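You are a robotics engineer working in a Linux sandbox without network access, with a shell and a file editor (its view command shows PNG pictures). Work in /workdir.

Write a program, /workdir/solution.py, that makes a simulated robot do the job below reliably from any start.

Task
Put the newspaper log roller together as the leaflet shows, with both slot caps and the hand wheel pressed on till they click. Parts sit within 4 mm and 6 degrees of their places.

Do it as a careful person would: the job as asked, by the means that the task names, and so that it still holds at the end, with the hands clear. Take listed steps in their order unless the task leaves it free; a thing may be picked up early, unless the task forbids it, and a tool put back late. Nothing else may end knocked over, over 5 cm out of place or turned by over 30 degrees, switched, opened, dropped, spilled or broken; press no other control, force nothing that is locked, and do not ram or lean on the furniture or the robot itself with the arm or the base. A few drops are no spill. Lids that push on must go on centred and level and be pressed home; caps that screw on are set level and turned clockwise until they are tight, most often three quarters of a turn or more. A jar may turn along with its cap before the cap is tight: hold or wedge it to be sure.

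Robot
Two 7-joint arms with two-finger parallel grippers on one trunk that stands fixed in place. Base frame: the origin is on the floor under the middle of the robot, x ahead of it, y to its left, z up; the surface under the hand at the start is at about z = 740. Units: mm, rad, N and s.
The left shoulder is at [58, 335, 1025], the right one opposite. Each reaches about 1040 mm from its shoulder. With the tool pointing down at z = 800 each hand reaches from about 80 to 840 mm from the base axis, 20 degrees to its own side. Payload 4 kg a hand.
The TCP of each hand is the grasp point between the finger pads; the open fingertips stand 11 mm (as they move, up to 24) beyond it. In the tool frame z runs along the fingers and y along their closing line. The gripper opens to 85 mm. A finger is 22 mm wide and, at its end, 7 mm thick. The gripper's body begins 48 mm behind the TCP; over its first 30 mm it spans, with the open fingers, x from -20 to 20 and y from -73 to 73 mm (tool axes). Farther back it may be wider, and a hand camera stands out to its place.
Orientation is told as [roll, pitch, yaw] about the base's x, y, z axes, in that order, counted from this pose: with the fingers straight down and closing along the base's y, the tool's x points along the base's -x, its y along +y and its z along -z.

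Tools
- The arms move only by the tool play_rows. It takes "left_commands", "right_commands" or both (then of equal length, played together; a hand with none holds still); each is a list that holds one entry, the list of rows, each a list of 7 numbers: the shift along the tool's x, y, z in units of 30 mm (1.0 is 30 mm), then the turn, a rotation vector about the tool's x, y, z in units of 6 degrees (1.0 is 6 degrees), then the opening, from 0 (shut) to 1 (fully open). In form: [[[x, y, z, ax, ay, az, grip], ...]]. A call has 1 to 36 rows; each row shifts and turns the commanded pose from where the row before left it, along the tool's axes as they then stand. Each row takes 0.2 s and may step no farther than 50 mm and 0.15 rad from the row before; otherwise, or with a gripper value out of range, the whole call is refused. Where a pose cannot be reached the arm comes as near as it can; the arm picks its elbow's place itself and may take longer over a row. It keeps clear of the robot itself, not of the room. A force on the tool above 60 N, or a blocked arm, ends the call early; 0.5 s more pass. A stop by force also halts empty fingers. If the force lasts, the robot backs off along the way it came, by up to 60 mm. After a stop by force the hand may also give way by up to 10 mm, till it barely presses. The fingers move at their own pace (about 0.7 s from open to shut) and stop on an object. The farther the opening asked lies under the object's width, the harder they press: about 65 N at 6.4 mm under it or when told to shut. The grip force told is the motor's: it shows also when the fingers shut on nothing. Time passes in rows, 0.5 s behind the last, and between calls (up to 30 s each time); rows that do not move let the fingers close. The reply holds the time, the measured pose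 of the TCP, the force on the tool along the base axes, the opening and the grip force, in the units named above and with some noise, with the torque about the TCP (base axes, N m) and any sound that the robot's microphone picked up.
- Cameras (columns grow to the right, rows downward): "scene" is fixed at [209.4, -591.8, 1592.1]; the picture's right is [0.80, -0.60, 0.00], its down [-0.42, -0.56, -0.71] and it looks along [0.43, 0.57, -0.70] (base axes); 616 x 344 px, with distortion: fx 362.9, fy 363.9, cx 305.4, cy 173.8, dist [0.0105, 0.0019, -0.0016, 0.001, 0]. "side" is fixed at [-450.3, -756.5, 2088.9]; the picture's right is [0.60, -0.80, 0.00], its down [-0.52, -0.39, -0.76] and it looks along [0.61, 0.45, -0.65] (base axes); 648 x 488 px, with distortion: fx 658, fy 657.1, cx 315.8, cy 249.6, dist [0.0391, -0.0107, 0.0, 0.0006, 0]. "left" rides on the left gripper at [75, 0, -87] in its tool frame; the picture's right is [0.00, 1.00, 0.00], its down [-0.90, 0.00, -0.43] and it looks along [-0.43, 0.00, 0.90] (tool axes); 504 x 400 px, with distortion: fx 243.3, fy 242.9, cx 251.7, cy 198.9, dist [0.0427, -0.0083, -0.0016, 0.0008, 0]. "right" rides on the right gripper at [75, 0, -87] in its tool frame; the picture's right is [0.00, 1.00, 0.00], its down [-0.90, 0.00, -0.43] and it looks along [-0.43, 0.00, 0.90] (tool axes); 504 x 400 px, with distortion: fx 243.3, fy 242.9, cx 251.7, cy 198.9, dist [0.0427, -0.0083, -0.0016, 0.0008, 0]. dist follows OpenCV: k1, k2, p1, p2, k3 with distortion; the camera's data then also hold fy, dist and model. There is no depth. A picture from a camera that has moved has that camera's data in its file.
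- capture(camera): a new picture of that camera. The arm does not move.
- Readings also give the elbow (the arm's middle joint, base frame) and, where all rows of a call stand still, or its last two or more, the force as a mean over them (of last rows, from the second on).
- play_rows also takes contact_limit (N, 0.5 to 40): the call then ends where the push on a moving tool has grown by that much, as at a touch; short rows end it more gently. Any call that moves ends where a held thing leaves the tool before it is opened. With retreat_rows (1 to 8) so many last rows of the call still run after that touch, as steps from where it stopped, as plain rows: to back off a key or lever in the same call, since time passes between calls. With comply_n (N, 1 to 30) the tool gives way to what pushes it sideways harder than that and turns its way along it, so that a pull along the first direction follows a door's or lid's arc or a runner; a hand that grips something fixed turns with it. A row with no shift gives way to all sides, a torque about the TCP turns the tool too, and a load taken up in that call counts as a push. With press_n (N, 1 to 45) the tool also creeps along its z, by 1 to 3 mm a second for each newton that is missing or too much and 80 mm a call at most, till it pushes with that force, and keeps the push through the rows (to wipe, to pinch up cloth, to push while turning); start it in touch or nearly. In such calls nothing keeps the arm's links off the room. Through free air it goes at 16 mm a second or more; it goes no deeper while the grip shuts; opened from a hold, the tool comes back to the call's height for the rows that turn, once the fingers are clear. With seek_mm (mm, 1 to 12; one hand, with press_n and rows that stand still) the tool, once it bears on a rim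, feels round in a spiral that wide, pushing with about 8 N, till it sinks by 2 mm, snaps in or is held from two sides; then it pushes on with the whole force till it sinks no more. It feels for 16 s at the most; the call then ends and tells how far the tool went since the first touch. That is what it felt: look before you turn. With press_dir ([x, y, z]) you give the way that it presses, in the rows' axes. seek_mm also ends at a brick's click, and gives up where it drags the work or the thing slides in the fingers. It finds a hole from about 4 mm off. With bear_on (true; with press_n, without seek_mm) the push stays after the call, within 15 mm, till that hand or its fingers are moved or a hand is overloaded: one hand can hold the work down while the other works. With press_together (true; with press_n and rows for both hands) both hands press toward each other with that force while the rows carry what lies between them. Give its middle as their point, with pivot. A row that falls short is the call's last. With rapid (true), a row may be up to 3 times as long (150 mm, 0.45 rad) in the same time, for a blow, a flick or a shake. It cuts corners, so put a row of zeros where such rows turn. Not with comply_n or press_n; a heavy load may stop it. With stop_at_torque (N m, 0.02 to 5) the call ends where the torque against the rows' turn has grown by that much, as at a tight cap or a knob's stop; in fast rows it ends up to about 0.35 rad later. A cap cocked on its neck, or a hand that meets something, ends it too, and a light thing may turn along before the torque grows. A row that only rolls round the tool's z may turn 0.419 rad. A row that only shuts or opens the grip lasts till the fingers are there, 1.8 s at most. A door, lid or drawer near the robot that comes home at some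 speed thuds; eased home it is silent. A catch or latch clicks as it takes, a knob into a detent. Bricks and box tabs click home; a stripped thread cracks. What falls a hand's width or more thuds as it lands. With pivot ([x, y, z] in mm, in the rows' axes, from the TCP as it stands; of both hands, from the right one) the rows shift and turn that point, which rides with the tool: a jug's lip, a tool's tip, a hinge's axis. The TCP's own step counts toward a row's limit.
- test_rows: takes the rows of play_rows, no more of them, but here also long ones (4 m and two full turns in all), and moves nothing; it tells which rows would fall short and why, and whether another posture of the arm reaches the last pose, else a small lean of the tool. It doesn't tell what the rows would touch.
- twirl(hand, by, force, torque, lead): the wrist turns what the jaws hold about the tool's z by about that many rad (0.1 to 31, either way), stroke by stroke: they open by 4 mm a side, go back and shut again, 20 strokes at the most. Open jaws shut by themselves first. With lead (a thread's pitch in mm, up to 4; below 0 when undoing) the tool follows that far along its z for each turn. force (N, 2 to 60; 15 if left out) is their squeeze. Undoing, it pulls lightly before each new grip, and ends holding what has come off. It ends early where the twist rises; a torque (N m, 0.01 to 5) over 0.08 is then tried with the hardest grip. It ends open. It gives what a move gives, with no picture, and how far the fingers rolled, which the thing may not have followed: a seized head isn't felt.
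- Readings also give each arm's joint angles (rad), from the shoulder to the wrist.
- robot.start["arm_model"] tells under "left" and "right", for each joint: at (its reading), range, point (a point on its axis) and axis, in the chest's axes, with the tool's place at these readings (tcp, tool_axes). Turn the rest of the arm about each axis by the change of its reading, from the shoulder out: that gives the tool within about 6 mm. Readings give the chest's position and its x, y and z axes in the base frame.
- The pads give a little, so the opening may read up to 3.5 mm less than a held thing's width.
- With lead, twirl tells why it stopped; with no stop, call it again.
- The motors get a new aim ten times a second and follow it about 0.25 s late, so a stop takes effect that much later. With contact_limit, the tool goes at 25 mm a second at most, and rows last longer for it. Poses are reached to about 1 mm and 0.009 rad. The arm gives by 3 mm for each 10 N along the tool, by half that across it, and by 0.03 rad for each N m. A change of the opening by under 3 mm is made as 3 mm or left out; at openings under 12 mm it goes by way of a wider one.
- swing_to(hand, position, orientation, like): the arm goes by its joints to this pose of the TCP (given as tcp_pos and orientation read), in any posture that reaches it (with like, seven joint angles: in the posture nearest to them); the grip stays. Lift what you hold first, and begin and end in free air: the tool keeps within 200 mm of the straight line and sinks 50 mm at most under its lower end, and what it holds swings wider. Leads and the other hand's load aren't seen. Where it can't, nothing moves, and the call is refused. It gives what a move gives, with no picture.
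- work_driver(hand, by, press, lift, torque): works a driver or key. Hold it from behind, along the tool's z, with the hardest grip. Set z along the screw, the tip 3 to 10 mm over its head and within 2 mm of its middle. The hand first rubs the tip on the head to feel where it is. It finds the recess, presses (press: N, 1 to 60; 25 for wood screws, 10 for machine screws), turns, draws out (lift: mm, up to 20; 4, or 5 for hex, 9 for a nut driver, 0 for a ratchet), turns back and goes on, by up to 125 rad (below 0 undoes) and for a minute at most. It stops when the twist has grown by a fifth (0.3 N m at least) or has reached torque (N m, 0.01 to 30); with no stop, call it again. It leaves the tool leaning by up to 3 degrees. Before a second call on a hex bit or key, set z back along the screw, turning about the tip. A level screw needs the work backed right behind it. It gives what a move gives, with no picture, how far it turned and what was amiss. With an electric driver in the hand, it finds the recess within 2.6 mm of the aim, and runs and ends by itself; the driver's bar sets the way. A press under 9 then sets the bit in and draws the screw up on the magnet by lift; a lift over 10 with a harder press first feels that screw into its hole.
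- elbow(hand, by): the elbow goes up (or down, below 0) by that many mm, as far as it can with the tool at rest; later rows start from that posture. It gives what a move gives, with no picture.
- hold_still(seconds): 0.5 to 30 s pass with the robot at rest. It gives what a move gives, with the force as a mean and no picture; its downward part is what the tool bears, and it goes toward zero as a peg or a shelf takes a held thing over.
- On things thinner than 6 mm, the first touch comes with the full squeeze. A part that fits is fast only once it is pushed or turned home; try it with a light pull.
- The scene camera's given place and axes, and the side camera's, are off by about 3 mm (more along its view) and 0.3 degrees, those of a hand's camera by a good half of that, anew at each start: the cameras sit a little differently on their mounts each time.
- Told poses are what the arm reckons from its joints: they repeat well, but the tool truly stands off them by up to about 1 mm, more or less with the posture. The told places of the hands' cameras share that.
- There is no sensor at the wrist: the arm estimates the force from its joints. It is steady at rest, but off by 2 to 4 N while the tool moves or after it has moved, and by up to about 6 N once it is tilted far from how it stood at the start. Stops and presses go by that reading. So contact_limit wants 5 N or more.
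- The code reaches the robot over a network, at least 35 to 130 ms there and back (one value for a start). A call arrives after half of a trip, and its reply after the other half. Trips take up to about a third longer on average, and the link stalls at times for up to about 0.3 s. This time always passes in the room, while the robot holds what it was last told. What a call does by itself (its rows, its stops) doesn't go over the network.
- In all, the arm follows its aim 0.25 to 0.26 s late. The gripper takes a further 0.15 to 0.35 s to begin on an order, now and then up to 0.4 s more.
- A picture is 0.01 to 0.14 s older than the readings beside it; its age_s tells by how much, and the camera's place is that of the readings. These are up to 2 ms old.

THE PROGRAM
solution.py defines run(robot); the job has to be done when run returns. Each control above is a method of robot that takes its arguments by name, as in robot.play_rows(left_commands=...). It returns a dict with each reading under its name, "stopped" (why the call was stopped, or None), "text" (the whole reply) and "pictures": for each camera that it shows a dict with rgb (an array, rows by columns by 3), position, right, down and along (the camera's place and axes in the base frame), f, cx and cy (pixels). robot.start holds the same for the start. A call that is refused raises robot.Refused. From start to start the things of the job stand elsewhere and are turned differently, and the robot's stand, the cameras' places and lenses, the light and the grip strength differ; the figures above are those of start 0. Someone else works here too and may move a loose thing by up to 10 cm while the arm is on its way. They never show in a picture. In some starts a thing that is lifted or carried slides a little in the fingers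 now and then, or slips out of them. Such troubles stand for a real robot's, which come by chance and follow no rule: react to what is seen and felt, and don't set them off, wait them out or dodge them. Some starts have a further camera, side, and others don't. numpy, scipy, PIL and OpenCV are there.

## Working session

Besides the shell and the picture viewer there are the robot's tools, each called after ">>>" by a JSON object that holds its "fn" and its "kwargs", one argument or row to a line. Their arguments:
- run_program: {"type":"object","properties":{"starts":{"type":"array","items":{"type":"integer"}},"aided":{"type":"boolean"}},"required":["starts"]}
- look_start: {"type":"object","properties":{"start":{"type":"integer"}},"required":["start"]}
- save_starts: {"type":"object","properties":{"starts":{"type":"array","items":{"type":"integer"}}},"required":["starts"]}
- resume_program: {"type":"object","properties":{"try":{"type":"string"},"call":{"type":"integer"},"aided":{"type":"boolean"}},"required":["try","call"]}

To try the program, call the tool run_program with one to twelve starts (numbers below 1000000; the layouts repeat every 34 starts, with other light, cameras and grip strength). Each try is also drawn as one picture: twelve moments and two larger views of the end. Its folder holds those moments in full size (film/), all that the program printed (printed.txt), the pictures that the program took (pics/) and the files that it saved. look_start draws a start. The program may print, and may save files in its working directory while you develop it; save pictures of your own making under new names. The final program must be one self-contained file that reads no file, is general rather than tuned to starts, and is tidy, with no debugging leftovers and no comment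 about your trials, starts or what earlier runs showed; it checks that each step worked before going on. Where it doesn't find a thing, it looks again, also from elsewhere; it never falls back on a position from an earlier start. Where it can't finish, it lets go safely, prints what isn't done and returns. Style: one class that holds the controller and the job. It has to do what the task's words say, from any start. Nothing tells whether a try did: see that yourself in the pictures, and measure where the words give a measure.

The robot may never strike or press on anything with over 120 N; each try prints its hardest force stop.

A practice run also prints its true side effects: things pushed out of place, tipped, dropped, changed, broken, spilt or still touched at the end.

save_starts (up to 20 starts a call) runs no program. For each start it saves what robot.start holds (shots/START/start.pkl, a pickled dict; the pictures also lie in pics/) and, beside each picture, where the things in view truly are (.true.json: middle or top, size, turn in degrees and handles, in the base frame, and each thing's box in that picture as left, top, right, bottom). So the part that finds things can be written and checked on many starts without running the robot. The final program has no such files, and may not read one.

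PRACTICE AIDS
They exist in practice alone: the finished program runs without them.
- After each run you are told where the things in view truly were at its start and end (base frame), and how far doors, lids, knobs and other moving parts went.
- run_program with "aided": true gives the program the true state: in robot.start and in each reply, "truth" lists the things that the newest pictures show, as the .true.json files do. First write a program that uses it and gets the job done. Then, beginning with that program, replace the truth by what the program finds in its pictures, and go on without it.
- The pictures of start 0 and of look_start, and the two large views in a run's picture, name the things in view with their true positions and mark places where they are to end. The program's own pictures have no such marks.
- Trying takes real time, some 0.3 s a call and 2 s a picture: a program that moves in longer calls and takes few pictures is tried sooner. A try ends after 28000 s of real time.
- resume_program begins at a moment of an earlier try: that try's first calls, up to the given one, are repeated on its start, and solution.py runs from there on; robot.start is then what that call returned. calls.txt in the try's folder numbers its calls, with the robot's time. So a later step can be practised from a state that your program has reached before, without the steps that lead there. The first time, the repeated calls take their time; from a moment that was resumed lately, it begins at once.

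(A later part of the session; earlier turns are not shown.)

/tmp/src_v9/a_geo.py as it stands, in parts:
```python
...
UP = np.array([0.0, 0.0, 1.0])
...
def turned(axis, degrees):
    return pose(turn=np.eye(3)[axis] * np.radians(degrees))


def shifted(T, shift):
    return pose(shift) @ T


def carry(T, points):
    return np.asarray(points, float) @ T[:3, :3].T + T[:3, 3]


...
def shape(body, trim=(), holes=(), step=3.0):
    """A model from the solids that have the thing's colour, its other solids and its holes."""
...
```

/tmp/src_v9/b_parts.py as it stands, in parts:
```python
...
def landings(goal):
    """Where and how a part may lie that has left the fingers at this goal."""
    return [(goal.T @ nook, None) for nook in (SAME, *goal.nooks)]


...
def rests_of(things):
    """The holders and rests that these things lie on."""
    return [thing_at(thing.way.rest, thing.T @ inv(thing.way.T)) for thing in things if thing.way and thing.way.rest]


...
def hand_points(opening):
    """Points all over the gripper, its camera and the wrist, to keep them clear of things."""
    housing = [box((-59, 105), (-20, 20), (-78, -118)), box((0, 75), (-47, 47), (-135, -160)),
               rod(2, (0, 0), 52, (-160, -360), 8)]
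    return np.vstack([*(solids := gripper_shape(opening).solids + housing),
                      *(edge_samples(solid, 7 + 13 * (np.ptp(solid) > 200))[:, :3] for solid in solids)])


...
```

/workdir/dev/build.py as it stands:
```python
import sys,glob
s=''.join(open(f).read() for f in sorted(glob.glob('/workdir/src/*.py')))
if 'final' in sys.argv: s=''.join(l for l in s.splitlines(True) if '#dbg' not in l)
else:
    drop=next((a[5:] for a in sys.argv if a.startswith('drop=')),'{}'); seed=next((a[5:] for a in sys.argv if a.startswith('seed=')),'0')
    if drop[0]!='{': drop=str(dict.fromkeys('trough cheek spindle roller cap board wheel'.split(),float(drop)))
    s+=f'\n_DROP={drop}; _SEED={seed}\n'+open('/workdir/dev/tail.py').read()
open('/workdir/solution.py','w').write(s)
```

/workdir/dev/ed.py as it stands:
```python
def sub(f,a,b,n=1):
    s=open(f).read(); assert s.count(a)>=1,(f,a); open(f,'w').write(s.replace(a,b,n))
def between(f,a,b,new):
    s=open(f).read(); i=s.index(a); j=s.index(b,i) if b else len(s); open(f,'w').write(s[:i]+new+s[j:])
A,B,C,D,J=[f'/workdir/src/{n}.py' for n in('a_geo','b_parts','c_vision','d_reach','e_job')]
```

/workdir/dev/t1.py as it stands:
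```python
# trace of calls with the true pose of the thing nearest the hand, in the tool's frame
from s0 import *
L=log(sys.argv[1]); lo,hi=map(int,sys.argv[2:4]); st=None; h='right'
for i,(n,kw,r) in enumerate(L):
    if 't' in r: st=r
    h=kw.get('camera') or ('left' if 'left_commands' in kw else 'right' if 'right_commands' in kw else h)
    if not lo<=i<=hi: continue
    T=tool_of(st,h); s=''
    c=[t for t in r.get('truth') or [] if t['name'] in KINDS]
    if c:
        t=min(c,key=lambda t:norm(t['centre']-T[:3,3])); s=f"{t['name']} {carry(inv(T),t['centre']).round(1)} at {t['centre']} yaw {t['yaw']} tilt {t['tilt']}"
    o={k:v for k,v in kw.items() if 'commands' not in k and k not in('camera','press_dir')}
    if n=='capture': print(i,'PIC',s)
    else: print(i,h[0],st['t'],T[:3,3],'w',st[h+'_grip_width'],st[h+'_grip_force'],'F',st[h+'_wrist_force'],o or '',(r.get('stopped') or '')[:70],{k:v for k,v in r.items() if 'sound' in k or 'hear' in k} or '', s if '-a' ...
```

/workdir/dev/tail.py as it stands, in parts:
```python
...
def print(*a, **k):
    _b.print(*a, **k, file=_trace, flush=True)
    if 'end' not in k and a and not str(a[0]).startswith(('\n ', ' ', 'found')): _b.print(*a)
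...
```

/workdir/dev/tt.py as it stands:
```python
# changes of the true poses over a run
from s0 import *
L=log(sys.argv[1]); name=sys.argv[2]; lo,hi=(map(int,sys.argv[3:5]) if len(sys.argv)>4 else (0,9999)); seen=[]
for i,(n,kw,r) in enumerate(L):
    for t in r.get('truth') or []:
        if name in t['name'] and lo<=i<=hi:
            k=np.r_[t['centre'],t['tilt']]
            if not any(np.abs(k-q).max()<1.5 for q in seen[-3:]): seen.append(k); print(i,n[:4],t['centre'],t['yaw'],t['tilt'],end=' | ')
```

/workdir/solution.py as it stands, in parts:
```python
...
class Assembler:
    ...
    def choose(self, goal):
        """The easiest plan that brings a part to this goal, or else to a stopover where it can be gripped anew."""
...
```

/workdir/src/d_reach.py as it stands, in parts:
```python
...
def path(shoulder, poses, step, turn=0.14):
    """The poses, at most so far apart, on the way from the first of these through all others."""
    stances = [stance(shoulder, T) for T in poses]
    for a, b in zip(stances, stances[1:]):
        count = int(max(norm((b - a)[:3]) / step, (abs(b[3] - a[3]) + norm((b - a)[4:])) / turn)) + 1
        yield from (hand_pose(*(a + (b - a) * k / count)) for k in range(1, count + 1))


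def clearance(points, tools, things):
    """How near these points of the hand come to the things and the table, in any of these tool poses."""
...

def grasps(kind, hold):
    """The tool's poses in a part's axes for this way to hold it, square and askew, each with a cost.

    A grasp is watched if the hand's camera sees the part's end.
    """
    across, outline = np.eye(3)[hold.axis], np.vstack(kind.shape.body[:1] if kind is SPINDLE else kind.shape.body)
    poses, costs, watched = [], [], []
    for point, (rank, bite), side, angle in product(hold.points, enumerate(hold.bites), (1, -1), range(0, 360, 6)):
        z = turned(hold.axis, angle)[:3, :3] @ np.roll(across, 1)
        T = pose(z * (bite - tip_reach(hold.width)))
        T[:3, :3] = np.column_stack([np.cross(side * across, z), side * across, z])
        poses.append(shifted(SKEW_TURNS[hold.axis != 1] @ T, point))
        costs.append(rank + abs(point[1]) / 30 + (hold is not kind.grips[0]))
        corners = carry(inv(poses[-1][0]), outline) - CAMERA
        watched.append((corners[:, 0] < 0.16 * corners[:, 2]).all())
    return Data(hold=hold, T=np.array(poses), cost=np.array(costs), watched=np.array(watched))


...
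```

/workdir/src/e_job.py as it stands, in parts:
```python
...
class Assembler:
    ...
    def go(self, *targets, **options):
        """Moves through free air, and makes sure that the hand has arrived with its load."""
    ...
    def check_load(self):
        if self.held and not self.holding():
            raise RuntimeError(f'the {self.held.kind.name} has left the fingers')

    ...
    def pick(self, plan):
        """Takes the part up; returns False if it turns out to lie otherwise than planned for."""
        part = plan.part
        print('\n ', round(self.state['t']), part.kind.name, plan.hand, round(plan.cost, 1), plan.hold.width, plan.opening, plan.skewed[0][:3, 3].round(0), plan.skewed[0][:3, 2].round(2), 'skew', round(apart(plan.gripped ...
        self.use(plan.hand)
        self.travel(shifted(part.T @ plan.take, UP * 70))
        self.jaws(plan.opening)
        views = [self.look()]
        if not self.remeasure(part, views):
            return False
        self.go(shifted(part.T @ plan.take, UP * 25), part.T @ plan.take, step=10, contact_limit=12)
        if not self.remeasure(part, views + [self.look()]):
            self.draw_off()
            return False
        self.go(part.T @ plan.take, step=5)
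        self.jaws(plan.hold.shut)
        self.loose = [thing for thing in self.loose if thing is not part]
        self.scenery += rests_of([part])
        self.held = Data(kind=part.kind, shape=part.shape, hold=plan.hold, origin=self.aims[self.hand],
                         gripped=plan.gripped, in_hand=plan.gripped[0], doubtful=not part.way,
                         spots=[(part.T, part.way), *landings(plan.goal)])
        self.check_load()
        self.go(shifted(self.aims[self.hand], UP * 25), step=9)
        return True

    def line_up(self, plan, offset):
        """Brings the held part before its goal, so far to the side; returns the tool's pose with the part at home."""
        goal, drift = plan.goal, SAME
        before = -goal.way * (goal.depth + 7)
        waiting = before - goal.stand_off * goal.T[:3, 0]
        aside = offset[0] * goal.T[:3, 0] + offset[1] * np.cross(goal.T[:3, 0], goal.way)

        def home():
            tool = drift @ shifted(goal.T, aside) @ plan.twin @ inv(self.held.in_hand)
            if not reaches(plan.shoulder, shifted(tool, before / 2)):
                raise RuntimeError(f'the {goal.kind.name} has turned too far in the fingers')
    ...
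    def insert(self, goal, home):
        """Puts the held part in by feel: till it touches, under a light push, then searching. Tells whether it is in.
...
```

```bash
cd /workdir && cat > /tmp/e.py <<'E'
import sys; sys.path.insert(0,'dev')
from ed import *
sub(D,'''def grasps(kind, hold):''','''def way_out(start, points, things):
    """The least level shift after which these points of a hand and its load can rise freely; none if none helps."""
    for distance, yaw in [(0, 0), *product((12, 24, 36, 48), range(0, 360, 45))]:
        aside = carry(turned(2, yaw), (distance, 0, 0))
        shifts = [aside + UP * height for height in range(8, 140, 8)] + [aside / 2 + UP * 8]
        if all(clearance(points, [shifted(start, shift)], things) > min(distance, 2) - 1 for shift in shifts):
            return aside
    return np.zeros(3)


def grasps(kind, hold):''')
sub(J,'''        self.loose = [thing for thing in self.loose if thing is not part]
        self.scenery += rests_of([part])
        self.held = Data(kind=part.kind, shape=part.shape, hold=plan.hold, origin=self.aims[self.hand],
                         gripped=plan.gripped, in_hand=plan.gripped[0], doubtful=not part.way,
                         spots=[(part.T, part.way), *landings(plan.goal)])
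        self.check_load()
        self.go(shifted(self.aims[self.hand], UP * 25), step=9)
        return True
''','''        self.loose = [thing for thing in self.loose if thing is not part]
        self.held = Data(kind=part.kind, shape=part.shape, hold=plan.hold, origin=self.aims[self.hand],
                         gripped=plan.gripped, in_hand=plan.gripped[0], doubtful=not part.way,
                         spots=[(part.T, part.way), *landings(plan.goal)])
        rests = rests_of([part])
        self.scenery += rests
        self.check_load()
        self.lift(straight=bool(rests))
        return True

    def lift(self, straight):
        """Raises the held part; a fallen one may first have to be drawn out from under the machine."""
        held, rises = self.held, [UP * 25]
        points = np.vstack([hand_points(held.hold.width), carry(held.in_hand, held.shape.points)])
        if not straight and (aside := way_out(held.origin, points, self.machine)).any():
            rises = [UP * 8, aside + UP * 8, aside + UP * 25]
            print('   aside', aside.round()) #dbg
        self.go(*(shifted(held.origin, rise) for rise in rises), step=9)
''')
E
python3 /tmp/e.py; grep -n "hand wheel\|TROUBLE" runs/030_start*/trace.txt | cut -c1-200 | head -30; ls runs/030*
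```

```text
runs/030_start110/trace.txt:5: TROUBLE 84.5 None None 82.5 32
runs/030_start110/trace.txt:78: TROUBLE 424.7 None None 44.9 226
runs/030_start110/trace.txt:89:  534 hand wheel right 3.0 52 78 [ 0. -8.  9.] [ 0.  0. -1.] 1 
runs/030_start110/trace.txt:92:   load [ 0.8  0.4 -0.2] [-0.1 -0.   0.1] 0.72 drift [ 0.5 -0.   0.7] DROPPED hand wheel hover
runs/030_start110/trace.txt:93:the hand wheel has left the fingers; looking again
runs/030_start110/trace.txt:94: TROUBLE 555.8 None None 60.1 301
runs/030_start110/trace.txt:97:  647 hand wheel right 6.8 52 78 [  0. -16.   5.] [ 0.    0.87 -0.5 ] 1 
runs/030_start110/trace.txt:99:   load [-2.5  0.   5.5] [-0.  -7.4 -0. ] 0.64 drift [-0.2  0.5  0.6]the hand wheel has turned too far in the fingers; looking again
runs/030_start110/trace.txt:100: TROUBLE 677.6 None None 53.5 348
runs/030_start110/trace.txt:103:  765 hand wheel right 8.9 52 78 [  0. -14.   7.] [ 0.    0.67 -0.74] 1 
runs/030_start110/trace.txt:116:the hand wheel does not sit right; looking again
runs/030_start110/trace.txt:117: TROUBLE 822.4 None None 85.1 423
runs/030_start110/trace.txt:120:  924 hand wheel left 11.6 52 78 [  0.   8. -14.] [ 0.   -0.74  0.67] 1 STOPOVER
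runs/030_start110/trace.txt:127:  978 hand wheel right 2.6 52 78 [ 0. -8.  9.] [ 0.  0. -1.] 1 
runs/030_start110/trace.txt:142:the hand wheel does not sit right; looking again
runs/030_start110/trace.txt:143: TROUBLE 1044.4 None None 85.1 518
runs/030_start111/trace.txt:49: TROUBLE 288.1 None None 27.7 146
runs/030_start111/trace.txt:99: TROUBLE 572.0 None None 44.1 287
runs/030_start111/trace.txt:104: TROUBLE 738.2 None None 84.7 367
runs/030_start112/trace.txt:48: TROUBLE 289.6 None None 27.6 145
runs/030_start112/trace.txt:79: TROUBLE 449.5 None None 85.2 232
runs/030_start112/trace.txt:122: TROUBLE 683.1 None None 43.9 346
runs/030_start112/trace.txt:127: TROUBLE 908.5 None None 85.2 435
runs/030_start112/trace.txt:132: TROUBLE 1076.0 None None 84.8 515
runs/030_start112/trace.txt:136: TROUBLE 1225.9 None None 85.2 584
runs/030_start112/trace.txt:141: TROUBLE 1419.3 None None 84.8 671
runs/030_start112/trace.txt:146: TROUBLE 1640.2 None None 85.2 771
runs/030_start112/trace.txt:151: TROUBLE 1858.5 None None 85.2 869
runs/030_start112/trace.txt:155: TROUBLE 2006.8 None None 85.2 935
runs/030_start112/trace.txt:159: TROUBLE 2142.9 None None 84.8 1000
runs/030_start110:
calls.txt
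film
film.png
pics
printed.txt
solution.py
trace.txt

runs/030_start111:
calls.txt
film
film.png
pics
printed.txt
solution.py
trace.txt

runs/030_start112:
calls.txt
film
film.png
pics
printed.txt
snap.pkl
solution.py
trace.txt

runs/030_start113:
calls.txt
film
film.png
pics
printed.txt
snap.pkl
solution.py
trace.txt

runs/030_start114:
calls.txt
film
film.png
pics
printed.txt
snap.pkl
solution.py
trace.txt

runs/030_start115:
calls.txt
film
film.png
pics
printed.txt
solution.py
trace.txt
```

```bash
cd /workdir
python3 dev/build.py drop="{'hwheel':1}" seed=3 && awk 'length>120' solution.py | grep -v dbg | head; python3 -c "import ast;ast.parse(open('solution.py').read())"; rm -rf runs/02[0-8]*/log.pkl; df -h /workdir | tail -1
```

```text
        s._r = robot; s.start = robot.start; s.Refused = robot.Refused; s.log = _Tape('log.pkl'); s.log.append(('start', {}, robot.start))
    if t.kind.name != 'rest': d.update(kind=t.kind.name, way=None if getattr(t, 'way', None) is None else [w is t.way for w in t.kind.lies].index(True))
    if hasattr(t, 'gripped'): d.update(gripped=t.gripped, in_hand=t.in_hand, hold=[g is t.hold for g in t.kind.grips].index(True))
    _snaps.append(dict(call=len(self.robot.log) - 1, by=sys._getframe(1).f_code.co_name, hand=self.hand, mounts=dict(self.mounts), held=_light(self.held),
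                       machine=[_light(t) for t in self.machine], scenery=[_light(t) for t in self.scenery], loose=[_light(t) for t in self.loose], fallen={k: [(T, None) for T, w in v] for k, v in self.fallen.items()}))
    if not hasattr(self, '_rng'): self._rng = np.random.default_rng(int(abs(self.robot.start['left_tcp_pos'][0] * 1000 + self.robot.start['right_tcp_pos'][1] * 10)) + _SEED); self._dropped = {}
    if self._dropped.get(n) or self._rng.random() > _DROP.get(self.held.kind.name.split()[1], 0): return _travel(self, target)
        rows = [[*(T[:3, 3] / 30).tolist(), *(turn_of(T) / np.radians(6)).tolist(), (self.openings[self.hand] if i < at - 1 else width + 14) / OPEN] for i, T in list(enumerate(changes))[start:at + 5]]
    if not hasattr(self, '_rng2'): self._rng2 = np.random.default_rng(int(abs(self.robot.start['left_tcp_pos'][0] * 1000)) + _SEED); self._hover = {}
        self.move(shifted(self.aims[self.hand], np.r_[rng.normal(0, 2.5, 2), rng.uniform(0, 20)]) @ turned(2, rng.normal(0, 2)), step=10)
/dev/vda        252G  7.6G   74G  10% /
```

>>> {"fn": "run_program", "kwargs": {
  "starts": [133,134,135,136,137,138,139,140],
  "aided": true
}}

```text
start 133: the program ran to its end; ended at 757 s after 394 calls; force stops 0; side effects: none; picture: runs/034_start133/film.png
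truly, at the start (base frame, mm): side cheek middle [697.0, 387.0, 808.0], turned -73.0 degrees; side cheek middle [712.0, 337.0, 808.0], turned -73.0 degrees; water trough middle [604.0, 173.0, 754.0], turned -141.0 degrees; feed board middle [444.0, 446.0, 746.0], turned 83.0 degrees; winding spindle middle [597.0, -233.0, 759.0], turned -120.0 degrees; pressure roller middle [557.0, -275.0, 764.0], turned -120.0 degrees; slot cap middle [572.0, -42.0, 748.0], turned 171.0 degrees; slot cap middle [812.0, 404.0, 748.0], turned -127.0 degrees; hand wheel middle [592.0, -428.0, 772.0], turned 14.0 degrees; shaft rest middle [572.0, -251.0, 752.0], turned -120.0 degrees; wheel rest middle [594.0, -435.0, 749.0], turned -76.0 degrees
truly, at the end (base frame, mm): side cheek middle [690.0, 63.0, 818.0], turned -90.0 degrees; side cheek middle [690.0, -162.0, 818.0], turned -90.0 degrees; water trough middle [690.0, -50.0, 772.0], turned -90.0 degrees; feed board middle [630.0, -50.0, 809.0], turned -90.0 degrees; winding spindle middle [690.0, -63.0, 820.0], turned -180.0 degrees; pressure roller middle [689.0, -51.0, 846.0], turned 0.0 degrees; slot cap middle [690.0, -162.0, 876.0], turned 90.0 degrees; slot cap middle [690.0, 63.0, 876.0], turned -90.0 degrees; hand wheel middle [690.0, -200.0, 820.0], turned 0.0 degrees; wheel rest middle [594.0, -435.0, 749.0], turned -76.0 degrees
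the side cheek is no longer where it was; looking again
the slot cap has left the fingers; looking again
the hand wheel has left the fingers; looking again
The log roller is put together.
cpu 71.7 calls 395 pictures 105 MB 273

start 134: the program ran to its end; ended at 681 s after 367 calls; force stops 0; side effects: none; picture: runs/034_start134/film.png
truly, at the start (base frame, mm): side cheek middle [712.0, 441.0, 808.0], turned -100.0 degrees; side cheek middle [703.0, 390.0, 808.0], turned -100.0 degrees; water trough middle [562.0, 206.0, 754.0], turned -3.0 degrees; feed board middle [724.0, 315.0, 746.0], turned -3.0 degrees; winding spindle middle [623.0, -209.0, 759.0], turned -107.0 degrees; pressure roller middle [594.0, -259.0, 764.0], turned -107.0 degrees; slot cap middle [728.0, 172.0, 748.0], turned -175.0 degrees; slot cap middle [579.0, 362.0, 748.0], turned -55.0 degrees; hand wheel middle [663.0, -383.0, 772.0], turned 27.0 degrees; shaft rest middle [602.0, -232.0, 752.0], turned -107.0 degrees; cheek holder middle [708.0, 416.0, 753.0], turned -100.0 degrees
truly, at the end (base frame, mm): side cheek middle [640.0, 112.0, 818.0], turned -90.0 degrees; side cheek middle [640.0, -112.0, 818.0], turned -90.0 degrees; water trough middle [640.0, 0.0, 772.0], turned -90.0 degrees; feed board middle [580.0, 0.0, 809.0], turned -90.0 degrees; winding spindle middle [640.0, -14.0, 820.0], turned -180.0 degrees; pressure roller middle [640.0, 0.0, 846.0], turned 0.0 degrees; slot cap middle [640.0, -112.0, 876.0], turned -90.0 degrees; slot cap middle [640.0, 113.0, 876.0], turned -90.0 degrees; hand wheel middle [641.0, -151.0, 820.0], turned 0.0 degrees
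the side cheek has left the fingers; looking again
the hand wheel has left the fingers; looking again
The log roller is put together.
cpu 80.6 calls 368 pictures 101 MB 307

start 135: the program ran to its end; ended at 1129 s after 544 calls; force stops 0; side effects: none; picture: runs/034_start135/film.png
truly, at the start (base frame, mm): side cheek middle [727.0, 367.0, 808.0], turned -58.0 degrees; side cheek middle [755.0, 323.0, 808.0], turned -58.0 degrees; water trough middle [746.0, 13.0, 754.0], turned -85.0 degrees; feed board middle [510.0, 246.0, 746.0], turned -18.0 degrees; winding spindle middle [635.0, -215.0, 759.0], turned -96.0 degrees; pressure roller middle [617.0, -269.0, 764.0], turned -96.0 degrees; slot cap middle [443.0, -22.0, 748.0], turned 176.0 degrees; slot cap middle [482.0, 375.0, 748.0], turned 127.0 degrees; hand wheel middle [662.0, -397.0, 772.0], turned 1.0 degrees; shaft rest middle [620.0, -241.0, 752.0], turned -96.0 degrees; wheel rest middle [662.0, -404.0, 749.0], turned -89.0 degrees
truly, at the end (base frame, mm): side cheek middle [640.0, 113.0, 818.0], turned -90.0 degrees; side cheek middle [640.0, -112.0, 818.0], turned -90.0 degrees; water trough middle [640.0, 0.0, 772.0], turned -90.0 degrees; feed board middle [580.0, 0.0, 809.0], turned -90.0 degrees; winding spindle middle [639.0, -12.0, 820.0], turned 0.0 degrees; pressure roller middle [640.0, 2.0, 846.0], turned 0.0 degrees; slot cap middle [640.0, -112.0, 876.0], turned 90.0 degrees; slot cap middle [640.0, 113.0, 876.0], turned 90.0 degrees; hand wheel middle [639.0, -149.0, 820.0], turned -180.0 degrees; wheel rest middle [662.0, -404.0, 749.0], turned -89.0 degrees
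the winding spindle has left the fingers; looking again
the hand wheel has left the fingers; looking again
the hand wheel has left the fingers; looking again
the hand wheel has left the fingers; looking again
The log roller is put together.
cpu 212.3 calls 545 pictures 145 MB 333

start 136: the program ran to its end; ended at 595 s after 338 calls; force stops 0; side effects: none; picture: runs/034_start136/film.png
truly, at the start (base frame, mm): side cheek middle [817.0, 378.0, 808.0], turned -101.0 degrees; side cheek middle [807.0, 327.0, 808.0], turned -101.0 degrees; water trough middle [556.0, 241.0, 754.0], turned -3.0 degrees; feed board middle [442.0, 436.0, 746.0], turned -74.0 degrees; winding spindle middle [538.0, -191.0, 759.0], turned -101.0 degrees; pressure roller middle [514.0, -244.0, 764.0], turned -101.0 degrees; slot cap middle [689.0, 221.0, 748.0], turned 75.0 degrees; slot cap middle [429.0, 72.0, 748.0], turned -61.0 degrees; hand wheel middle [735.0, -398.0, 772.0], turned -11.0 degrees; shaft rest middle [520.0, -216.0, 752.0], turned -101.0 degrees; cheek holder middle [812.0, 352.0, 753.0], turned -101.0 degrees
truly, at the end (base frame, mm): side cheek middle [640.0, 112.0, 818.0], turned -90.0 degrees; side cheek middle [640.0, -112.0, 818.0], turned -90.0 degrees; water trough middle [640.0, 0.0, 772.0], turned -90.0 degrees; feed board middle [580.0, 0.0, 809.0], turned -90.0 degrees; winding spindle middle [640.0, -13.0, 820.0], turned -180.0 degrees; pressure roller middle [640.0, 1.0, 846.0], turned 0.0 degrees; slot cap middle [640.0, 113.0, 876.0], turned 90.0 degrees; slot cap middle [640.0, -112.0, 876.0], turned -90.0 degrees; hand wheel middle [641.0, -150.0, 820.0], turned 0.0 degrees
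the hand wheel has left the fingers; looking again
The log roller is put together.
cpu 71.7 calls 339 pictures 86 MB 278

start 137: the program ran to its end; ended at 1437 s after 719 calls; force stops 0; side effects: none; picture: runs/034_start137/film.png
truly, at the start (base frame, mm): side cheek middle [741.0, 420.0, 808.0], turned -104.0 degrees; side cheek middle [729.0, 370.0, 808.0], turned -104.0 degrees; water trough middle [453.0, 7.0, 754.0], turned 52.0 degrees; feed board middle [806.0, 248.0, 746.0], turned 175.0 degrees; winding spindle middle [552.0, -231.0, 759.0], turned -92.0 degrees; pressure roller middle [537.0, -286.0, 764.0], turned -92.0 degrees; slot cap middle [483.0, 204.0, 748.0], turned -160.0 degrees; slot cap middle [505.0, 328.0, 748.0], turned -169.0 degrees; hand wheel middle [655.0, -387.0, 772.0], turned -29.0 degrees; shaft rest middle [538.0, -258.0, 752.0], turned -92.0 degrees; wheel rest middle [652.0, -393.0, 749.0], turned -119.0 degrees; leaflet middle [881.0, -112.0, 873.0], turned -84.0 degrees
truly, at the end (base frame, mm): side cheek middle [640.0, 112.0, 818.0], turned -90.0 degrees; side cheek middle [640.0, -112.0, 818.0], turned 90.0 degrees; water trough middle [640.0, 0.0, 772.0], turned 90.0 degrees; feed board middle [580.0, 0.0, 809.0], turned 90.0 degrees; winding spindle middle [640.0, -13.0, 820.0], turned 180.0 degrees; pressure roller middle [639.0, 1.0, 846.0], turned 180.0 degrees; slot cap middle [640.0, -112.0, 876.0], turned 90.0 degrees; slot cap middle [640.0, 112.0, 876.0], turned -90.0 degrees; hand wheel middle [639.0, -150.0, 820.0], turned 180.0 degrees; wheel rest middle [651.0, -393.0, 749.0], turned -119.0 degrees
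the side cheek has left the fingers; looking again
the side cheek does not sit right; looking again
the pressure roller has left the fingers; looking again
the slot cap has left the fingers; looking again
the feed board has left the fingers; looking again
the hand wheel has left the fingers; looking again
the hand wheel has left the fingers; looking again
The log roller is put together.
cpu 180.8 calls 720 pictures 202 MB 334

start 138: the program ran to its end; ended at 958 s after 468 calls; force stops 0; side effects: none; picture: runs/034_start138/film.png
truly, at the start (base frame, mm): side cheek middle [786.0, 300.0, 808.0], turned -122.0 degrees; side cheek middle [758.0, 256.0, 808.0], turned -122.0 degrees; water trough middle [414.0, -5.0, 754.0], turned 116.0 degrees; feed board middle [386.0, 271.0, 746.0], turned 93.0 degrees; winding spindle middle [663.0, -295.0, 759.0], turned -85.0 degrees; pressure roller middle [655.0, -352.0, 764.0], turned -85.0 degrees; slot cap middle [693.0, 111.0, 748.0], turned -171.0 degrees; slot cap middle [518.0, 313.0, 748.0], turned -165.0 degrees; hand wheel middle [685.0, -514.0, 772.0], turned -33.0 degrees; shaft rest middle [653.0, -324.0, 752.0], turned -85.0 degrees
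truly, at the end (base frame, mm): side cheek middle [640.0, 12.0, 818.0], turned -90.0 degrees; side cheek middle [640.0, -213.0, 818.0], turned -90.0 degrees; water trough middle [639.0, -99.0, 772.0], turned 90.0 degrees; feed board middle [580.0, -99.0, 809.0], turned 90.0 degrees; winding spindle middle [640.0, -114.0, 820.0], turned -180.0 degrees; pressure roller middle [640.0, -103.0, 846.0], turned 0.0 degrees; slot cap middle [640.0, -215.0, 876.0], turned -90.0 degrees; slot cap middle [640.0, 12.0, 876.0], turned -90.0 degrees; hand wheel middle [640.0, -251.0, 820.0], turned 0.0 degrees; wheel rest middle [682.0, -520.0, 749.0], turned -123.0 degrees
the feed board is no longer where it was; looking again
the hand wheel has left the fingers; looking again
the hand wheel has left the fingers; looking again
the hand wheel has turned too far in the fingers; looking again
The log roller is put together.
cpu 94.8 calls 469 pictures 124 MB 304

start 139: the program ran to its end; ended at 933 s after 491 calls; force stops 0; side effects: none; picture: runs/034_start139/film.png
truly, at the start (base frame, mm): side cheek middle [719.0, 363.0, 808.0], turned -113.0 degrees; side cheek middle [699.0, 315.0, 808.0], turned -113.0 degrees; water trough middle [442.0, 239.0, 754.0], turned 60.0 degrees; feed board middle [572.0, 446.0, 746.0], turned 173.0 degrees; winding spindle middle [659.0, -178.0, 759.0], turned -99.0 degrees; pressure roller middle [637.0, -231.0, 764.0], turned -99.0 degrees; slot cap middle [782.0, 180.0, 748.0], turned 85.0 degrees; slot cap middle [763.0, 559.0, 748.0], turned -177.0 degrees; hand wheel middle [562.0, -330.0, 772.0], turned -27.0 degrees; cheek holder middle [709.0, 339.0, 753.0], turned -113.0 degrees; shaft rest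 middle [642.0, -203.0, 752.0], turned -99.0 degrees; wheel rest middle [558.0, -337.0, 749.0], turned -117.0 degrees
truly, at the end (base frame, mm): side cheek middle [640.0, 162.0, 818.0], turned -90.0 degrees; side cheek middle [640.0, -62.0, 818.0], turned -90.0 degrees; water trough middle [639.0, 51.0, 772.0], turned 90.0 degrees; feed board middle [580.0, 50.0, 809.0], turned 90.0 degrees; winding spindle middle [640.0, 37.0, 820.0], turned -180.0 degrees; pressure roller middle [640.0, 50.0, 847.0], turned 0.0 degrees; slot cap middle [640.0, -62.0, 876.0], turned 90.0 degrees; slot cap middle [640.0, 162.0, 876.0], turned 90.0 degrees; hand wheel middle [641.0, -100.0, 820.0], turned -180.0 degrees; wheel rest middle [559.0, -337.0, 749.0], turned -117.0 degrees
the feed board has left the fingers; looking again
the feed board is no longer where it was; looking again
the hand wheel has left the fingers; looking again
the hand wheel has left the fingers; looking again
The log roller is put together.
cpu 97.8 calls 492 pictures 135 MB 308

start 140: the program ran to its end; ended at 619 s after 335 calls; force stops 0; side effects: none; picture: runs/034_start140/film.png
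truly, at the start (base frame, mm): side cheek middle [692.0, 413.0, 808.0], turned -122.0 degrees; side cheek middle [664.0, 368.0, 808.0], turned -122.0 degrees; water trough middle [625.0, 208.0, 754.0], turned 6.0 degrees; feed board middle [756.0, 288.0, 746.0], turned 180.0 degrees; winding spindle middle [530.0, -198.0, 759.0], turned -104.0 degrees; pressure roller middle [504.0, -250.0, 764.0], turned -104.0 degrees; slot cap middle [793.0, 431.0, 748.0], turned 28.0 degrees; slot cap middle [498.0, 484.0, 748.0], turned 105.0 degrees; hand wheel middle [705.0, -406.0, 772.0], turned -17.0 degrees; shaft rest middle [510.0, -222.0, 752.0], turned -104.0 degrees; wheel rest middle [703.0, -412.0, 749.0], turned -107.0 degrees
truly, at the end (base frame, mm): side cheek middle [640.0, 112.0, 818.0], turned -90.0 degrees; side cheek middle [640.0, -112.0, 818.0], turned -90.0 degrees; water trough middle [639.0, 0.0, 772.0], turned -90.0 degrees; feed board middle [580.0, 0.0, 809.0], turned 90.0 degrees; winding spindle middle [640.0, -14.0, 820.0], turned -180.0 degrees; pressure roller middle [640.0, 0.0, 846.0], turned 0.0 degrees; slot cap middle [640.0, 112.0, 876.0], turned 90.0 degrees; slot cap middle [640.0, -112.0, 876.0], turned 90.0 degrees; hand wheel middle [640.0, -151.0, 820.0], turned 0.0 degrees
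the hand wheel has left the fingers; looking again
The log roller is put together.
cpu 59.1 calls 336 pictures 84 MB 274
```

```bash
cd /workdir && python3 dev/ev.py 034; for s in 135 137 138 139; do echo == $s; awk '/hand wheel (right|left)/{f=1} f' runs/034_start$s/trace.txt | cut -c1-230; done
```

```text
034_start133 t=757 worst=1.7 roller [-1, -1, -1] t90 | seeks 1 pushes 3 troubles 3 
034_start134 t=681 worst=1.0 | seeks 2 pushes 4 troubles 2 
034_start135 t=1128 worst=2.2 spindle [-1, 2, 0] t90 roller [0, 2, -1] t90 wheel [-1, 2, 0] t90 | seeks 1 pushes 2 troubles 4 
034_start136 t=595 worst=1.4 roller [0, 1, -1] t90 wheel [1, 1, 0] t90 | seeks 1 pushes 1 troubles 1 
034_start137 t=1437 worst=1.7 roller [-1, 1, -1] t90 wheel [-1, 1, 0] t90 | seeks 2 pushes 7 troubles 7 
034_start138 t=958 worst=3.2 trough [-1, 1, 0] roller [0, -3, -1] t90 cap [0, -3, 0] t2 | seeks 2 pushes 3 troubles 4 
034_start139 t=933 worst=1.4 trough [-1, 1, 0] wheel [1, 1, 0] t90 | seeks 2 pushes 4 troubles 4 
034_start140 t=619 worst=1.0 | seeks 1 pushes 1 troubles 1 
== 135
  524 hand wheel right 3.2 52 78 [ 0. -7.  9.] [ 0. -0. -1.] skew 0 
   seen 0.83 0.83 [0.9 0.2]   seen 0.75 0.76 [1.4 0. ]the hand wheel has left the fingers; looking again
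 TROUBLE 549.1 stopped in row 10 (right hand): the held thing left the tool; the commanded pose is now the measured one None 38.0 277
found [('wheel', [657.0, -176.0, 763.0], None, 0.68)]

  630 hand wheel right 4.7 52 78 [ 0.  7. -0.] [ 0. -1.  0.] skew 0 STOPOVER
   seen 0.83 0.86 [0.1 0.5]   seen 0.82 0.81 [0.8 0.6]
   load [-1.3 -0.2  1.2] [ 0.   0.3 -0. ] 0.87 drift [ 0.  0. -0.]
   load [ 0.4 -0.2 -0.5] [ 0.   0.4 -0. ] 0.9 drift [ 0.  0. -0.]
   load [-1.1 -0.3  1.2] [ 0.   0.1 -0. ] 0.8 drift [ 0.  0. -0.]
   load [-0.9 -0.3  1. ] [ 0.   0.3 -0. ] 0.87 drift [ 0.  0. -0.]
   inserted True [ 0.9 -0.  -0.7] [-0.7, -1.9, 1.6] None
   eased [ 0.9 -0.  -0.7] [-0.7, -1.9, 1.6]

  687 hand wheel left 9.7 52 78 [  0.   8. -14.] [ 0.   -0.74  0.67] skew 0 STOPOVER
   seen 0.92 0.92 [1.3 3.3]   seen 0.92 0.92 [0.3 1.9]
   load [2.2 0.5 0.7] [-0.1  0.   0.1] 0.89 drift [ 0.  0. -0.]
   load [1.6 0.3 0.9] [-0.1  0.   0.1] 0.87 drift [ 0.  0. -0.]
   inserted True [ 1.3 -0.2 -0.1] [4.4, -1.3, 0.9] None
   eased [ 1.3 -0.2 -0.1] [4.4, -1.3, 0.9]

  744 hand wheel right 2.7 52 78 [ 0. -7.  9.] [ 0. -0. -1.] skew 0 
   seen 0.84 0.84 [1.  0.5]   seen 0.8 0.78 [0.5 0.5]
   load [ 0.  -0.1  0.7] [ 0. -0. -0.] 0.82 drift [ 0.  -0.7  0.2]
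   load [ 0.  -0.2  0.9] [ 0.  0. -0.] 0.79 drift [-0.  -0.7 -0.5] DROPPED hand wheel hover
the hand wheel has left the fingers; looking again
 TROUBLE 777.5 None None 60.0 377
found [('wheel', [646.0, -232.0, 763.0], None, 0.64)]

  856 hand wheel right 13.0 52 64 [  0.  11. -11.] [ 0.   -0.87  0.5 ] skew 0 STOPOVER
   seen 0.79 0.79 [0.1 1.7]   seen 0.8 0.9 [0.5 1.6]the hand wheel has left the fingers; looking again
 TROUBLE 895.6 stopped in row 15 (right hand): the held thing left the tool; the commanded pose is now the measured one None 37.6 425
found [('wheel', [491.0, -251.0, 756.0], 1, 0.62)]

  972 hand wheel right 10.4 52 78 [  0.   8. -14.] [ 0.   -0.74  0.67] skew 0 STOPOVER
   seen 0.9 0.9 [1.  0.7]   seen 0.91 0.93 [0.3 1. ]
  1004 hand wheel right 10.4 52 78 [ 0.  8. 14.] [ 0.   -0.74 -0.67] skew 0 STOPOVER
   seen 0.9 0.9 [0.  0.1]   seen 0.91 0.95 [0.2 3.6]
   load [-0.5 -0.3 -0.4] [ 0.   0.  -0.1] 0.88 drift [ 0.  0. -0.]
   load [-0.5 -0.1 -0.4] [ 0.  0. -0.] 0.93 drift [ 0.  0. -0.]
   inserted True [0.4 0.5 0.3] [-1.5, -2.0, 4.4] None
   eased [0.4 0.5 0.3] [-1.5, -2.0, 4.4]

  1041 hand wheel right 2.7 52 78 [ 0. -7.  9.] [ 0. -0. -1.] skew 0 
   seen 0.86 0.86 [0.4 0.5]   seen 0.8 0.77 [0.3 0. ]
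   load [ 1.5 -0.3  2.9] [ 0.1 -0.  -0.1] 0.88 drift [-0.3 -0.5 -0.2]
   load [ 0.4 -0.2  4.7] [ 0. -0. -0.] 0.8 drift [-0.3 -0.4 -0.7]
   load [ 0.6 -0.1  5. ] [ 0.  0. -0.] 0.82 drift [-1.2 -0.3 -1.1]
   inserted True [ 0.3  1.1 -1.1] [0.1, -5.1, 1.2] None
   pressed 1.3 [1.1, -8.7, 0.5] None 
   pressed 1.9 [0.2, -13.1, 1.1] None 
   pressed 2.6 [-0.7, -16.0, 1.6] None 
   pressed 3.5 [-2.6, -20.1, 3.4] snap 
   beyond 2.8 [1.3, -3.8, -0.6]
   beyond 1.5 [1.0, -1.4, -1.5]
   beyond 0.1 [1.0, 0.1, -1.5]
   eased [ 0.5  0.1 -0.2] [1.0, 0.1, -1.5]
   beyond 0.7 [3.6, -0.7, -1.0]
The log roller is put together.
cpu 212.3 calls 545 pictures 145 MB 333
== 137
  1005 hand wheel right 2.9 52 78 [ 0. -7.  9.] [ 0. -0. -1.] skew 0 
   seen 0.79 0.79 [0.7 0.3]   seen 0.82 0.83 [0.2 1. ]the hand wheel has left the fingers; looking again
 TROUBLE 1029.6 stopped in row 11 (right hand): the held thing left the tool; the commanded pose is now the measured one None 0.0 524
found [('wheel', [711.0, -295.0, 756.0], 1, 0.64)]

  1104 hand wheel right 12.4 52 78 [ 0.  8. 14.] [ 0.   -0.74 -0.67] skew 0 STOPOVER
   seen 0.91 0.91 [0.7 3.5]   seen 0.92 0.93 [0.3 6.9]
  1133 hand wheel right 12.3 52 78 [ 0.  8. 14.] [ 0.   -0.74 -0.67] skew 0 STOPOVER
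   seen 0.91 0.91 [0.9 2.5]   seen 0.87 0.91 [0.7 0.3]
   load [-1.5  0.3  0.9] [-0.  -0.   0.1] 0.87 drift [1.7 0.3 0.3]
   load [-1.4 -0.1  0.9] [ 0. -0. -0.] 0.89 drift [ 1.4 -0.3  1.1]
   inserted True [-0.1 -0.9 -0.9] [-1.6, -0.5, 1.1] None
   eased [-0.1 -0.9 -0.9] [-1.6, -0.5, 1.1]

  1174 hand wheel right 4.1 52 78 [ 0. -7.  9.] [ 0. -0. -1.] skew 0 
   seen 0.87 0.87 [1.6 0.5]   seen 0.83 0.8 [0.3 0.2]
   load [ 0.7 -0.2  0.5] [ 0.  0. -0.] 0.54 drift [-0.6  0.6 -0.1]
   load [ 0.3 -0.5  1. ] [ 0.1  0.  -0.1] 0.59 drift [-0.4  0.5  0.3] DROPPED hand wheel hover
the hand wheel has left the fingers; looking again
 TROUBLE 1195.6 None None 60.1 602
found [('wheel', [646.0, -221.0, 756.0], 1, 0.64)]

  1277 hand wheel left 12.4 52 78 [ 0.  8. 14.] [ 0.   -0.74 -0.67] skew 0 STOPOVER
   seen 0.9 0.9 [1.7 5.6]   seen 0.92 0.93 [0.  0.3]
   load [1.4 0.  1. ] [-0.  0.  0.] 0.89 drift [ 0.  0. -0.]
   load [1.2 0.3 1.1] [-0.1 -0.   0.1] 0.84 drift [ 0.  0. -0.]
   inserted True [-0.1 -0.4 -0.2] [2.4, 0.6, 2.4] None
   eased [-0.1 -0.4 -0.2] [2.4, 0.6, 2.4]

  1332 hand wheel right 2.8 52 78 [ 0. -7.  9.] [ 0. -0. -1.] skew 0 
   seen 0.93 0.93 [1.6 0.3]   seen 0.81 0.72 [0.2 0.1]
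   load [ 0.6 -0.1  0.9] [ 0. -0. -0.] 0.45 drift [-0.9  0.4 -0.6]
   load [ 0.8 -0.6  0.7] [ 0.1 -0.  -0.2] 0.76 drift [-0.5  0.6  0. ]
   load [ 0.1 -0.4  2.1] [ 0.1 -0.  -0.1] 0.63 drift [-0.6  0.6  0.2]
   load [ 0.8 -0.2  1.1] [ 0. -0. -0.] 0.5 drift [-0.7  0.8  0.3]
   inserted True [ 0.5  1.5 -0.8] [1.1, -4.3, 1.4] None
   pressed 1.8 [1.5, -8.4, 1.8] None 
   pressed 2.6 [-0.4, -12.8, 2.8] None 
   pressed 2.9 [-0.2, -15.9, 1.8] None 
   pressed 3.3 [-0.6, -20.0, 2.4] None 
   pressed 4.0 [-1.9, -24.3, 4.2] snap 
   beyond 3.0 [4.6, -2.9, -0.8]
   beyond 2.8 [4.0, -0.9, -1.1]
   beyond 1.1 [4.5, 0.5, -1.5]
   beyond 0.2 [4.6, 1.8, -1.8]
   eased [ 0.3  0.2 -0.2] [4.6, 1.8, -1.8]
   beyond 0.1 [1.7, 0.0, 2.9]
The log roller is put together.
cpu 180.8 calls 720 pictures 202 MB 334
== 138
  477 hand wheel right 3.3 52 78 [ 0. -7.  9.] [ 0. -0. -1.] skew 0 
   seen 0.82 0.82 [0.4 0.4]   seen 0.84 0.83 [0.7 0. ]
   load [ 0.8  0.6 -0.8] [-0.1  0.   0.2] 0.85 drift [ 0.6 -0.3  0.8]
   load [ 0.6  0.4 -1. ] [-0.1 -0.   0.1] 0.72 drift [ 0.2 -0.6  0.8] DROPPED hand wheel hover
the hand wheel has left the fingers; looking again
 TROUBLE 500.5 None None 60.0 261
found [('wheel', [634.0, -264.0, 757.0], None, 0.74)]

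  578 hand wheel right 9.1 52 78 [  0. -15.   6.] [ 0.    0.81 -0.59] skew 0 
   seen 0.91 0.93 [0.2 0.4]   seen 0.9 0.82 [0.3 0.6]   aside [ -0. -12.   0.]
the hand wheel has left the fingers; looking again
 TROUBLE 613.0 stopped in row 8 (right hand): the held thing left the tool; the commanded pose is now the measured one None 41.2 308
found [('wheel', [637.0, -290.0, 750.0], None, 0.73)]

  693 hand wheel right 10.1 52 78 [  0. -23.  -9.] [0.   0.87 0.5 ] skew 0 
   seen 0.92 0.91 [0.3 1.4]   seen 0.91 0.88 [0.2 1. ]
   load [-2.1 -0.  -1.8] [ 0.   6.8 -0. ] 0.83 drift [ 0.1  0.7 -0.3]the hand wheel has turned too far in the fingers; looking again
 TROUBLE 721.4 None None 52.4 356
found [('wheel', [422.0, -280.0, 756.0], 1, 0.7)]

  810 hand wheel right 9.9 52 78 [ 0.  8. 14.] [ 0.   -0.74 -0.67] skew 0 STOPOVER
   seen 0.91 0.91 [0.3 3.1]   seen 0.92 0.93 [0.1 1.8]
   load [ 0.4  0.2 -0.8] [-0.  0.  0.] 0.92 drift [ 0.  0. -0.]
   load [ 0.4  0.1 -0.9] [-0.  0.  0.] 0.92 drift [ 0.  0. -0.]
   inserted True [0.1 0.5 1.1] [-2.3, -0.1, -0.6] None
   eased [0.1 0.5 1.1] [-2.3, -0.1, -0.6]

  862 hand wheel right 2.7 52 78 [ 0. -7.  9.] [ 0. -0. -1.] skew 0 
   seen 0.91 0.91 [0.8 0.4]   seen 0.84 0.8 [0.6 0.1]
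   load [-0.8  0.2  0. ] [-0.  -0.   0.1] 0.89 drift [ 0.4 -0.3  0.7]
   load [-0.7  0.4 -0.2] [-0.1 -0.   0.1] 0.78 drift [ 0.6 -0.4  0.7]
   inserted True [-0.4  2.1 -0.2] [-0.5, -1.5, -0.7] None
   pressed 2.5 [0.0, -6.5, -0.3] None 
   pressed 2.9 [-1.3, -10.8, 0.5] None 
   pressed 3.3 [-1.5, -15.5, 1.2] None 
   pressed 3.9 [-1.4, -18.5, 1.5] None 
   pressed 4.6 [-3.1, -22.5, 1.5] snap 
   beyond 3.9 [-1.0, -3.2, -1.2]
   beyond 1.8 [-0.6, 0.4, -0.4]
   beyond 1.3 [0.4, 1.9, -0.6]
   beyond -0.7 [1.9, 1.7, -1.0]
   eased [-0.1 -0.7 -0.2] [1.9, 1.7, -1.0]
   beyond -0.4 [1.4, -0.8, 0.2]
The log roller is put together.
cpu 94.8 calls 469 pictures 124 MB 304
== 139
  574 hand wheel right 2.9 52 78 [ 0. -7.  9.] [ 0. -0. -1.] skew 0 
   seen 0.8 0.8 [1.8 0.1]   seen 0.82 0.85 [0.4 0.5]the hand wheel has left the fingers; looking again
 TROUBLE 590.5 stopped in row 11 (right hand): the held thing left the tool; the commanded pose is now the measured one None 3.6 317
found [('wheel', [633.0, -134.0, 758.0], None, 0.77)]

  670 hand wheel right 3.3 52 78 [  0. -10.  -9.] [0.   0.31 0.95] skew 0 
   seen 0.95 0.99 [0.3 0. ]   seen 0.94 0.83 [0.3 1.5]
   load [ 3.5 -0.1  5.3] [  0.  -14.4   0. ] 0.79 drift [-1.  -1.5  0.1]
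   load [1.6 0.2 2.2] [-0.  -7.1 -0. ] 0.78 drift [-1.1 -2.1  0.5]
   load [-0.5  0.2  0.3] [-0.   0.2  0. ] 0.75 drift [-1.3 -1.6  0.3]
   load [ 1.8  0.1 -1.9] [-0.  -4.6  0. ] 0.77 drift [-0.9 -1.2  0.1] DROPPED hand wheel hover
the hand wheel has left the fingers; looking again
 TROUBLE 705.4 None None 60.0 374
found [('wheel', [638.0, -172.0, 763.0], None, 0.71)]

  786 hand wheel right 12.3 52 78 [  0.  10. -13.] [ 0.   -0.81  0.59] skew 0 STOPOVER
   seen 0.87 0.94 [0.5 1.8]   seen 0.88 0.95 [0.5 2.4]
   load [-1.1  0.3 -0.1] [-0.  -0.1 -0. ] 0.72 drift [0.7 0.3 0.2]
   load [-1.2  0.3 -1. ] [-0.1  3.6 -0.1] 0.75 drift [0.7 0.4 0.2]
   load [-1.4  0.3  0.5] [-0.  -0.4 -0.1] 0.76 drift [0.6 0.3 0.2]
   load [-0.5  0.3 -1.8] [-0.   3.5 -0.1] 0.77 drift [0.9 0.5 0.3]
   inserted True [0.2 0.4 2.3] [-0.4, 0.8, -0.1] None
   eased [0.2 0.4 2.3] [-0.4, 0.8, -0.1]

  838 hand wheel left 3.0 52 78 [ 0. -7.  9.] [ 0. -0. -1.] skew 0 
   seen 0.92 0.92 [5.1 0. ]   seen 0.77 0.58 [0.4 1. ]
   load [-0.3  0.1 -0.1] [-0. -0. -0.] 0.69 drift [-1.5 -0.6  1.2]
   load [-0.5  0.1 -1. ] [-0.  0.  0.] 0.75 drift [-1.1 -0.   0.4]
   load [-0.6  0.1 -0.8] [-0.  0.  0.] 0.76 drift [-0.9  0.1  0.4]
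   inserted True [-1.1  1.8  0.8] [-0.5, -3.1, 0.0] None
   pressed 2.0 [-1.2, -6.8, 0.0] None 
   pressed 2.4 [1.0, -12.1, -0.6] None 
   pressed 2.9 [1.1, -15.5, -0.5] None 
   pressed 3.3 [1.5, -19.6, -0.1] None 
   pressed 3.8 [2.8, -24.2, -1.5] None 
   pressed 4.3 [6.0, -28.7, -2.9] None 
   pressed 4.9 [6.4, -33.0, -2.9] snap 
   beyond 3.4 [-3.7, -1.7, 2.6]
   beyond 2.9 [-3.7, 1.8, 3.2]
   beyond 1.9 [-3.9, 3.3, 2.6]
   beyond 0.0 [-4.3, 3.4, 2.4]
   eased [1.1 0.  0.8] [-4.3, 3.4, 2.4]
   beyond -0.9 [-1.8, 0.6, -0.5]
The log roller is put together.
cpu 97.8 calls 492 pictures 135 MB 308
```

```bash
cd /workdir && python3 dev/tt.py runs/034_start138 "slot cap" | cut -c1-200 | tail -22; python3 dev/tt.py runs/034_start138 "pressure roller" | cut -c1-200 | tail -12; python3 dev/t1.py runs/034_start138 436 462 | cut -c1-200
```

```text
0 star [693.0, 111.0, 748.0] -171.0 0 | 0 star [518.0, 313.0, 748.0] -165.0 0 | 136 play [693.0, 111.0, 772.0] -171.0 0 | 137 play [639.0, -211.0, 915.0] -90.0 1 | 139 play [641.0, -211.0, 896.0] -90.
0 star [655.0, -352.0, 764.0] -85.0 90 | 116 play [655.0, -352.0, 788.0] -85.0 90 | 117 play [641.0, -101.0, 925.0] 0.0 90 | 119 play [640.0, -99.0, 900.0] 0.0 90 | 122 play [640.0, -100.0, 846.0] 0.0
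436 r 894.9 [ 641.2 -256.4  829.7] w 52.4 40.6 F [0.4, 1.9, -0.6]    
437 r 895.8 [ 640.9 -258.4  829.8] w 52.4 40.2 F [1.9, 1.7, -1.0]    
438 r 897.2 [ 641.1 -259.2  829.7] w 58.0 0.0 F [0.2, -0.7, -1.5]    
439 r 898.4 [ 640.8 -259.   854.6] w 58.0 0.1 F [-0.1, -0.8, -1.0]    
440 r 899.5 [ 640.6 -258.3  900.3] w 58.0 0.0 F [-0.6, -0.6, -0.9]    
441 r 901.0 [ 641.5 -259.2  900. ] w 85.2 0.1 F [-0.7, -0.2, -1.0]    
442 r 906.2 [ 400.8 -582.1 1059.6] w 85.2 0.1 F [-0.4, 1.2, -0.7]    
443 r 910.2 [ 400.  -580.4 1060.1] w 85.2 0.1 F [0.4, 0.9, -1.0] {'hand': 'right', 'position': [400, -580, 1060], 'orientation': [0, 0, 2.6], 'like': [0.6, 0.3, 0, 1.5, 0, 1.4, 0]}   
444 l 917.1 [643.3  12.2 965.6] w 85.2 0.0 F [0.7, -0.5, 0.1]    
445 l 918.7 [643.3  12.4 966.7] w 35.2 0.1 F [2.0, -1.5, -0.8]    
446 l 922.1 [642.3  12.  897.3] w 35.2 0.0 F [1.3, -0.9, -0.2] {'contact_limit': 12}   
447 l 923.7 [642.2  12.  897.6] w 18.4 40.4 F [1.4, -0.8, 0.2]    
448 l 925.1 [642.2  12.  897.6] w 23.6 0.0 F [1.4, -0.8, -0.1]    
449 l 926.4 [641.9  12.1 923.2] w 23.6 0.2 F [1.0, -0.2, -0.5]    
450 l 927.4 [641.7  12.3 967.5] w 23.6 0.0 F [0.9, -0.6, 0.2]    
451 l 929.2 [641.7  12.2 967.7] w 85.2 0.0 F [0.8, -0.2, -0.6]    
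452 l 930.2 [641.7  12.2 967.7] w 85.2 0.0 F [1.0, -0.1, -0.4]    
453 l 931.5 [641.9  12.3 992.2] w 85.2 0.0 F [1.8, 0.1, 0.1]    
454 l 932.5 [641.9  12.2 992.2] w 85.2 0.0 F [1.8, 0.0, 0.2]    
455 l 935.1 [540.  -99.4 942. ] w 85.2 0.1 F [1.1, -1.0, 1.5]    
456 PIC pressure roller [ 60.5   3.8 124.7] at [640.0, -103.0, 846.0] yaw 0.0 tilt 90
457 l 937.4 [ 570.9 -199.5  945.8] w 85.2 0.1 F [0.2, 0.0, -0.4]    
458 PIC slot cap [49.2 15.7 85. ] at [640.0, -215.0, 876.0] yaw -90.0 tilt 2
459 l 940.3 [571.1  -0.2 947.1] w 85.2 0.0 F [1.4, -2.6, -0.7]    
460 PIC slot cap [ 47.9 -12.7  86.6] at [640.0, 12.0, 876.0] yaw -90.0 tilt 0
461 l 944.5 [ 641.4 -315.9  954.9] w 85.2 0.1 F [1.5, 1.3, -0.6]    
462 PIC slot cap [123.4 -23.   25.5] at [640.0, -215.0, 876.0] yaw -90.0 tilt 2
```

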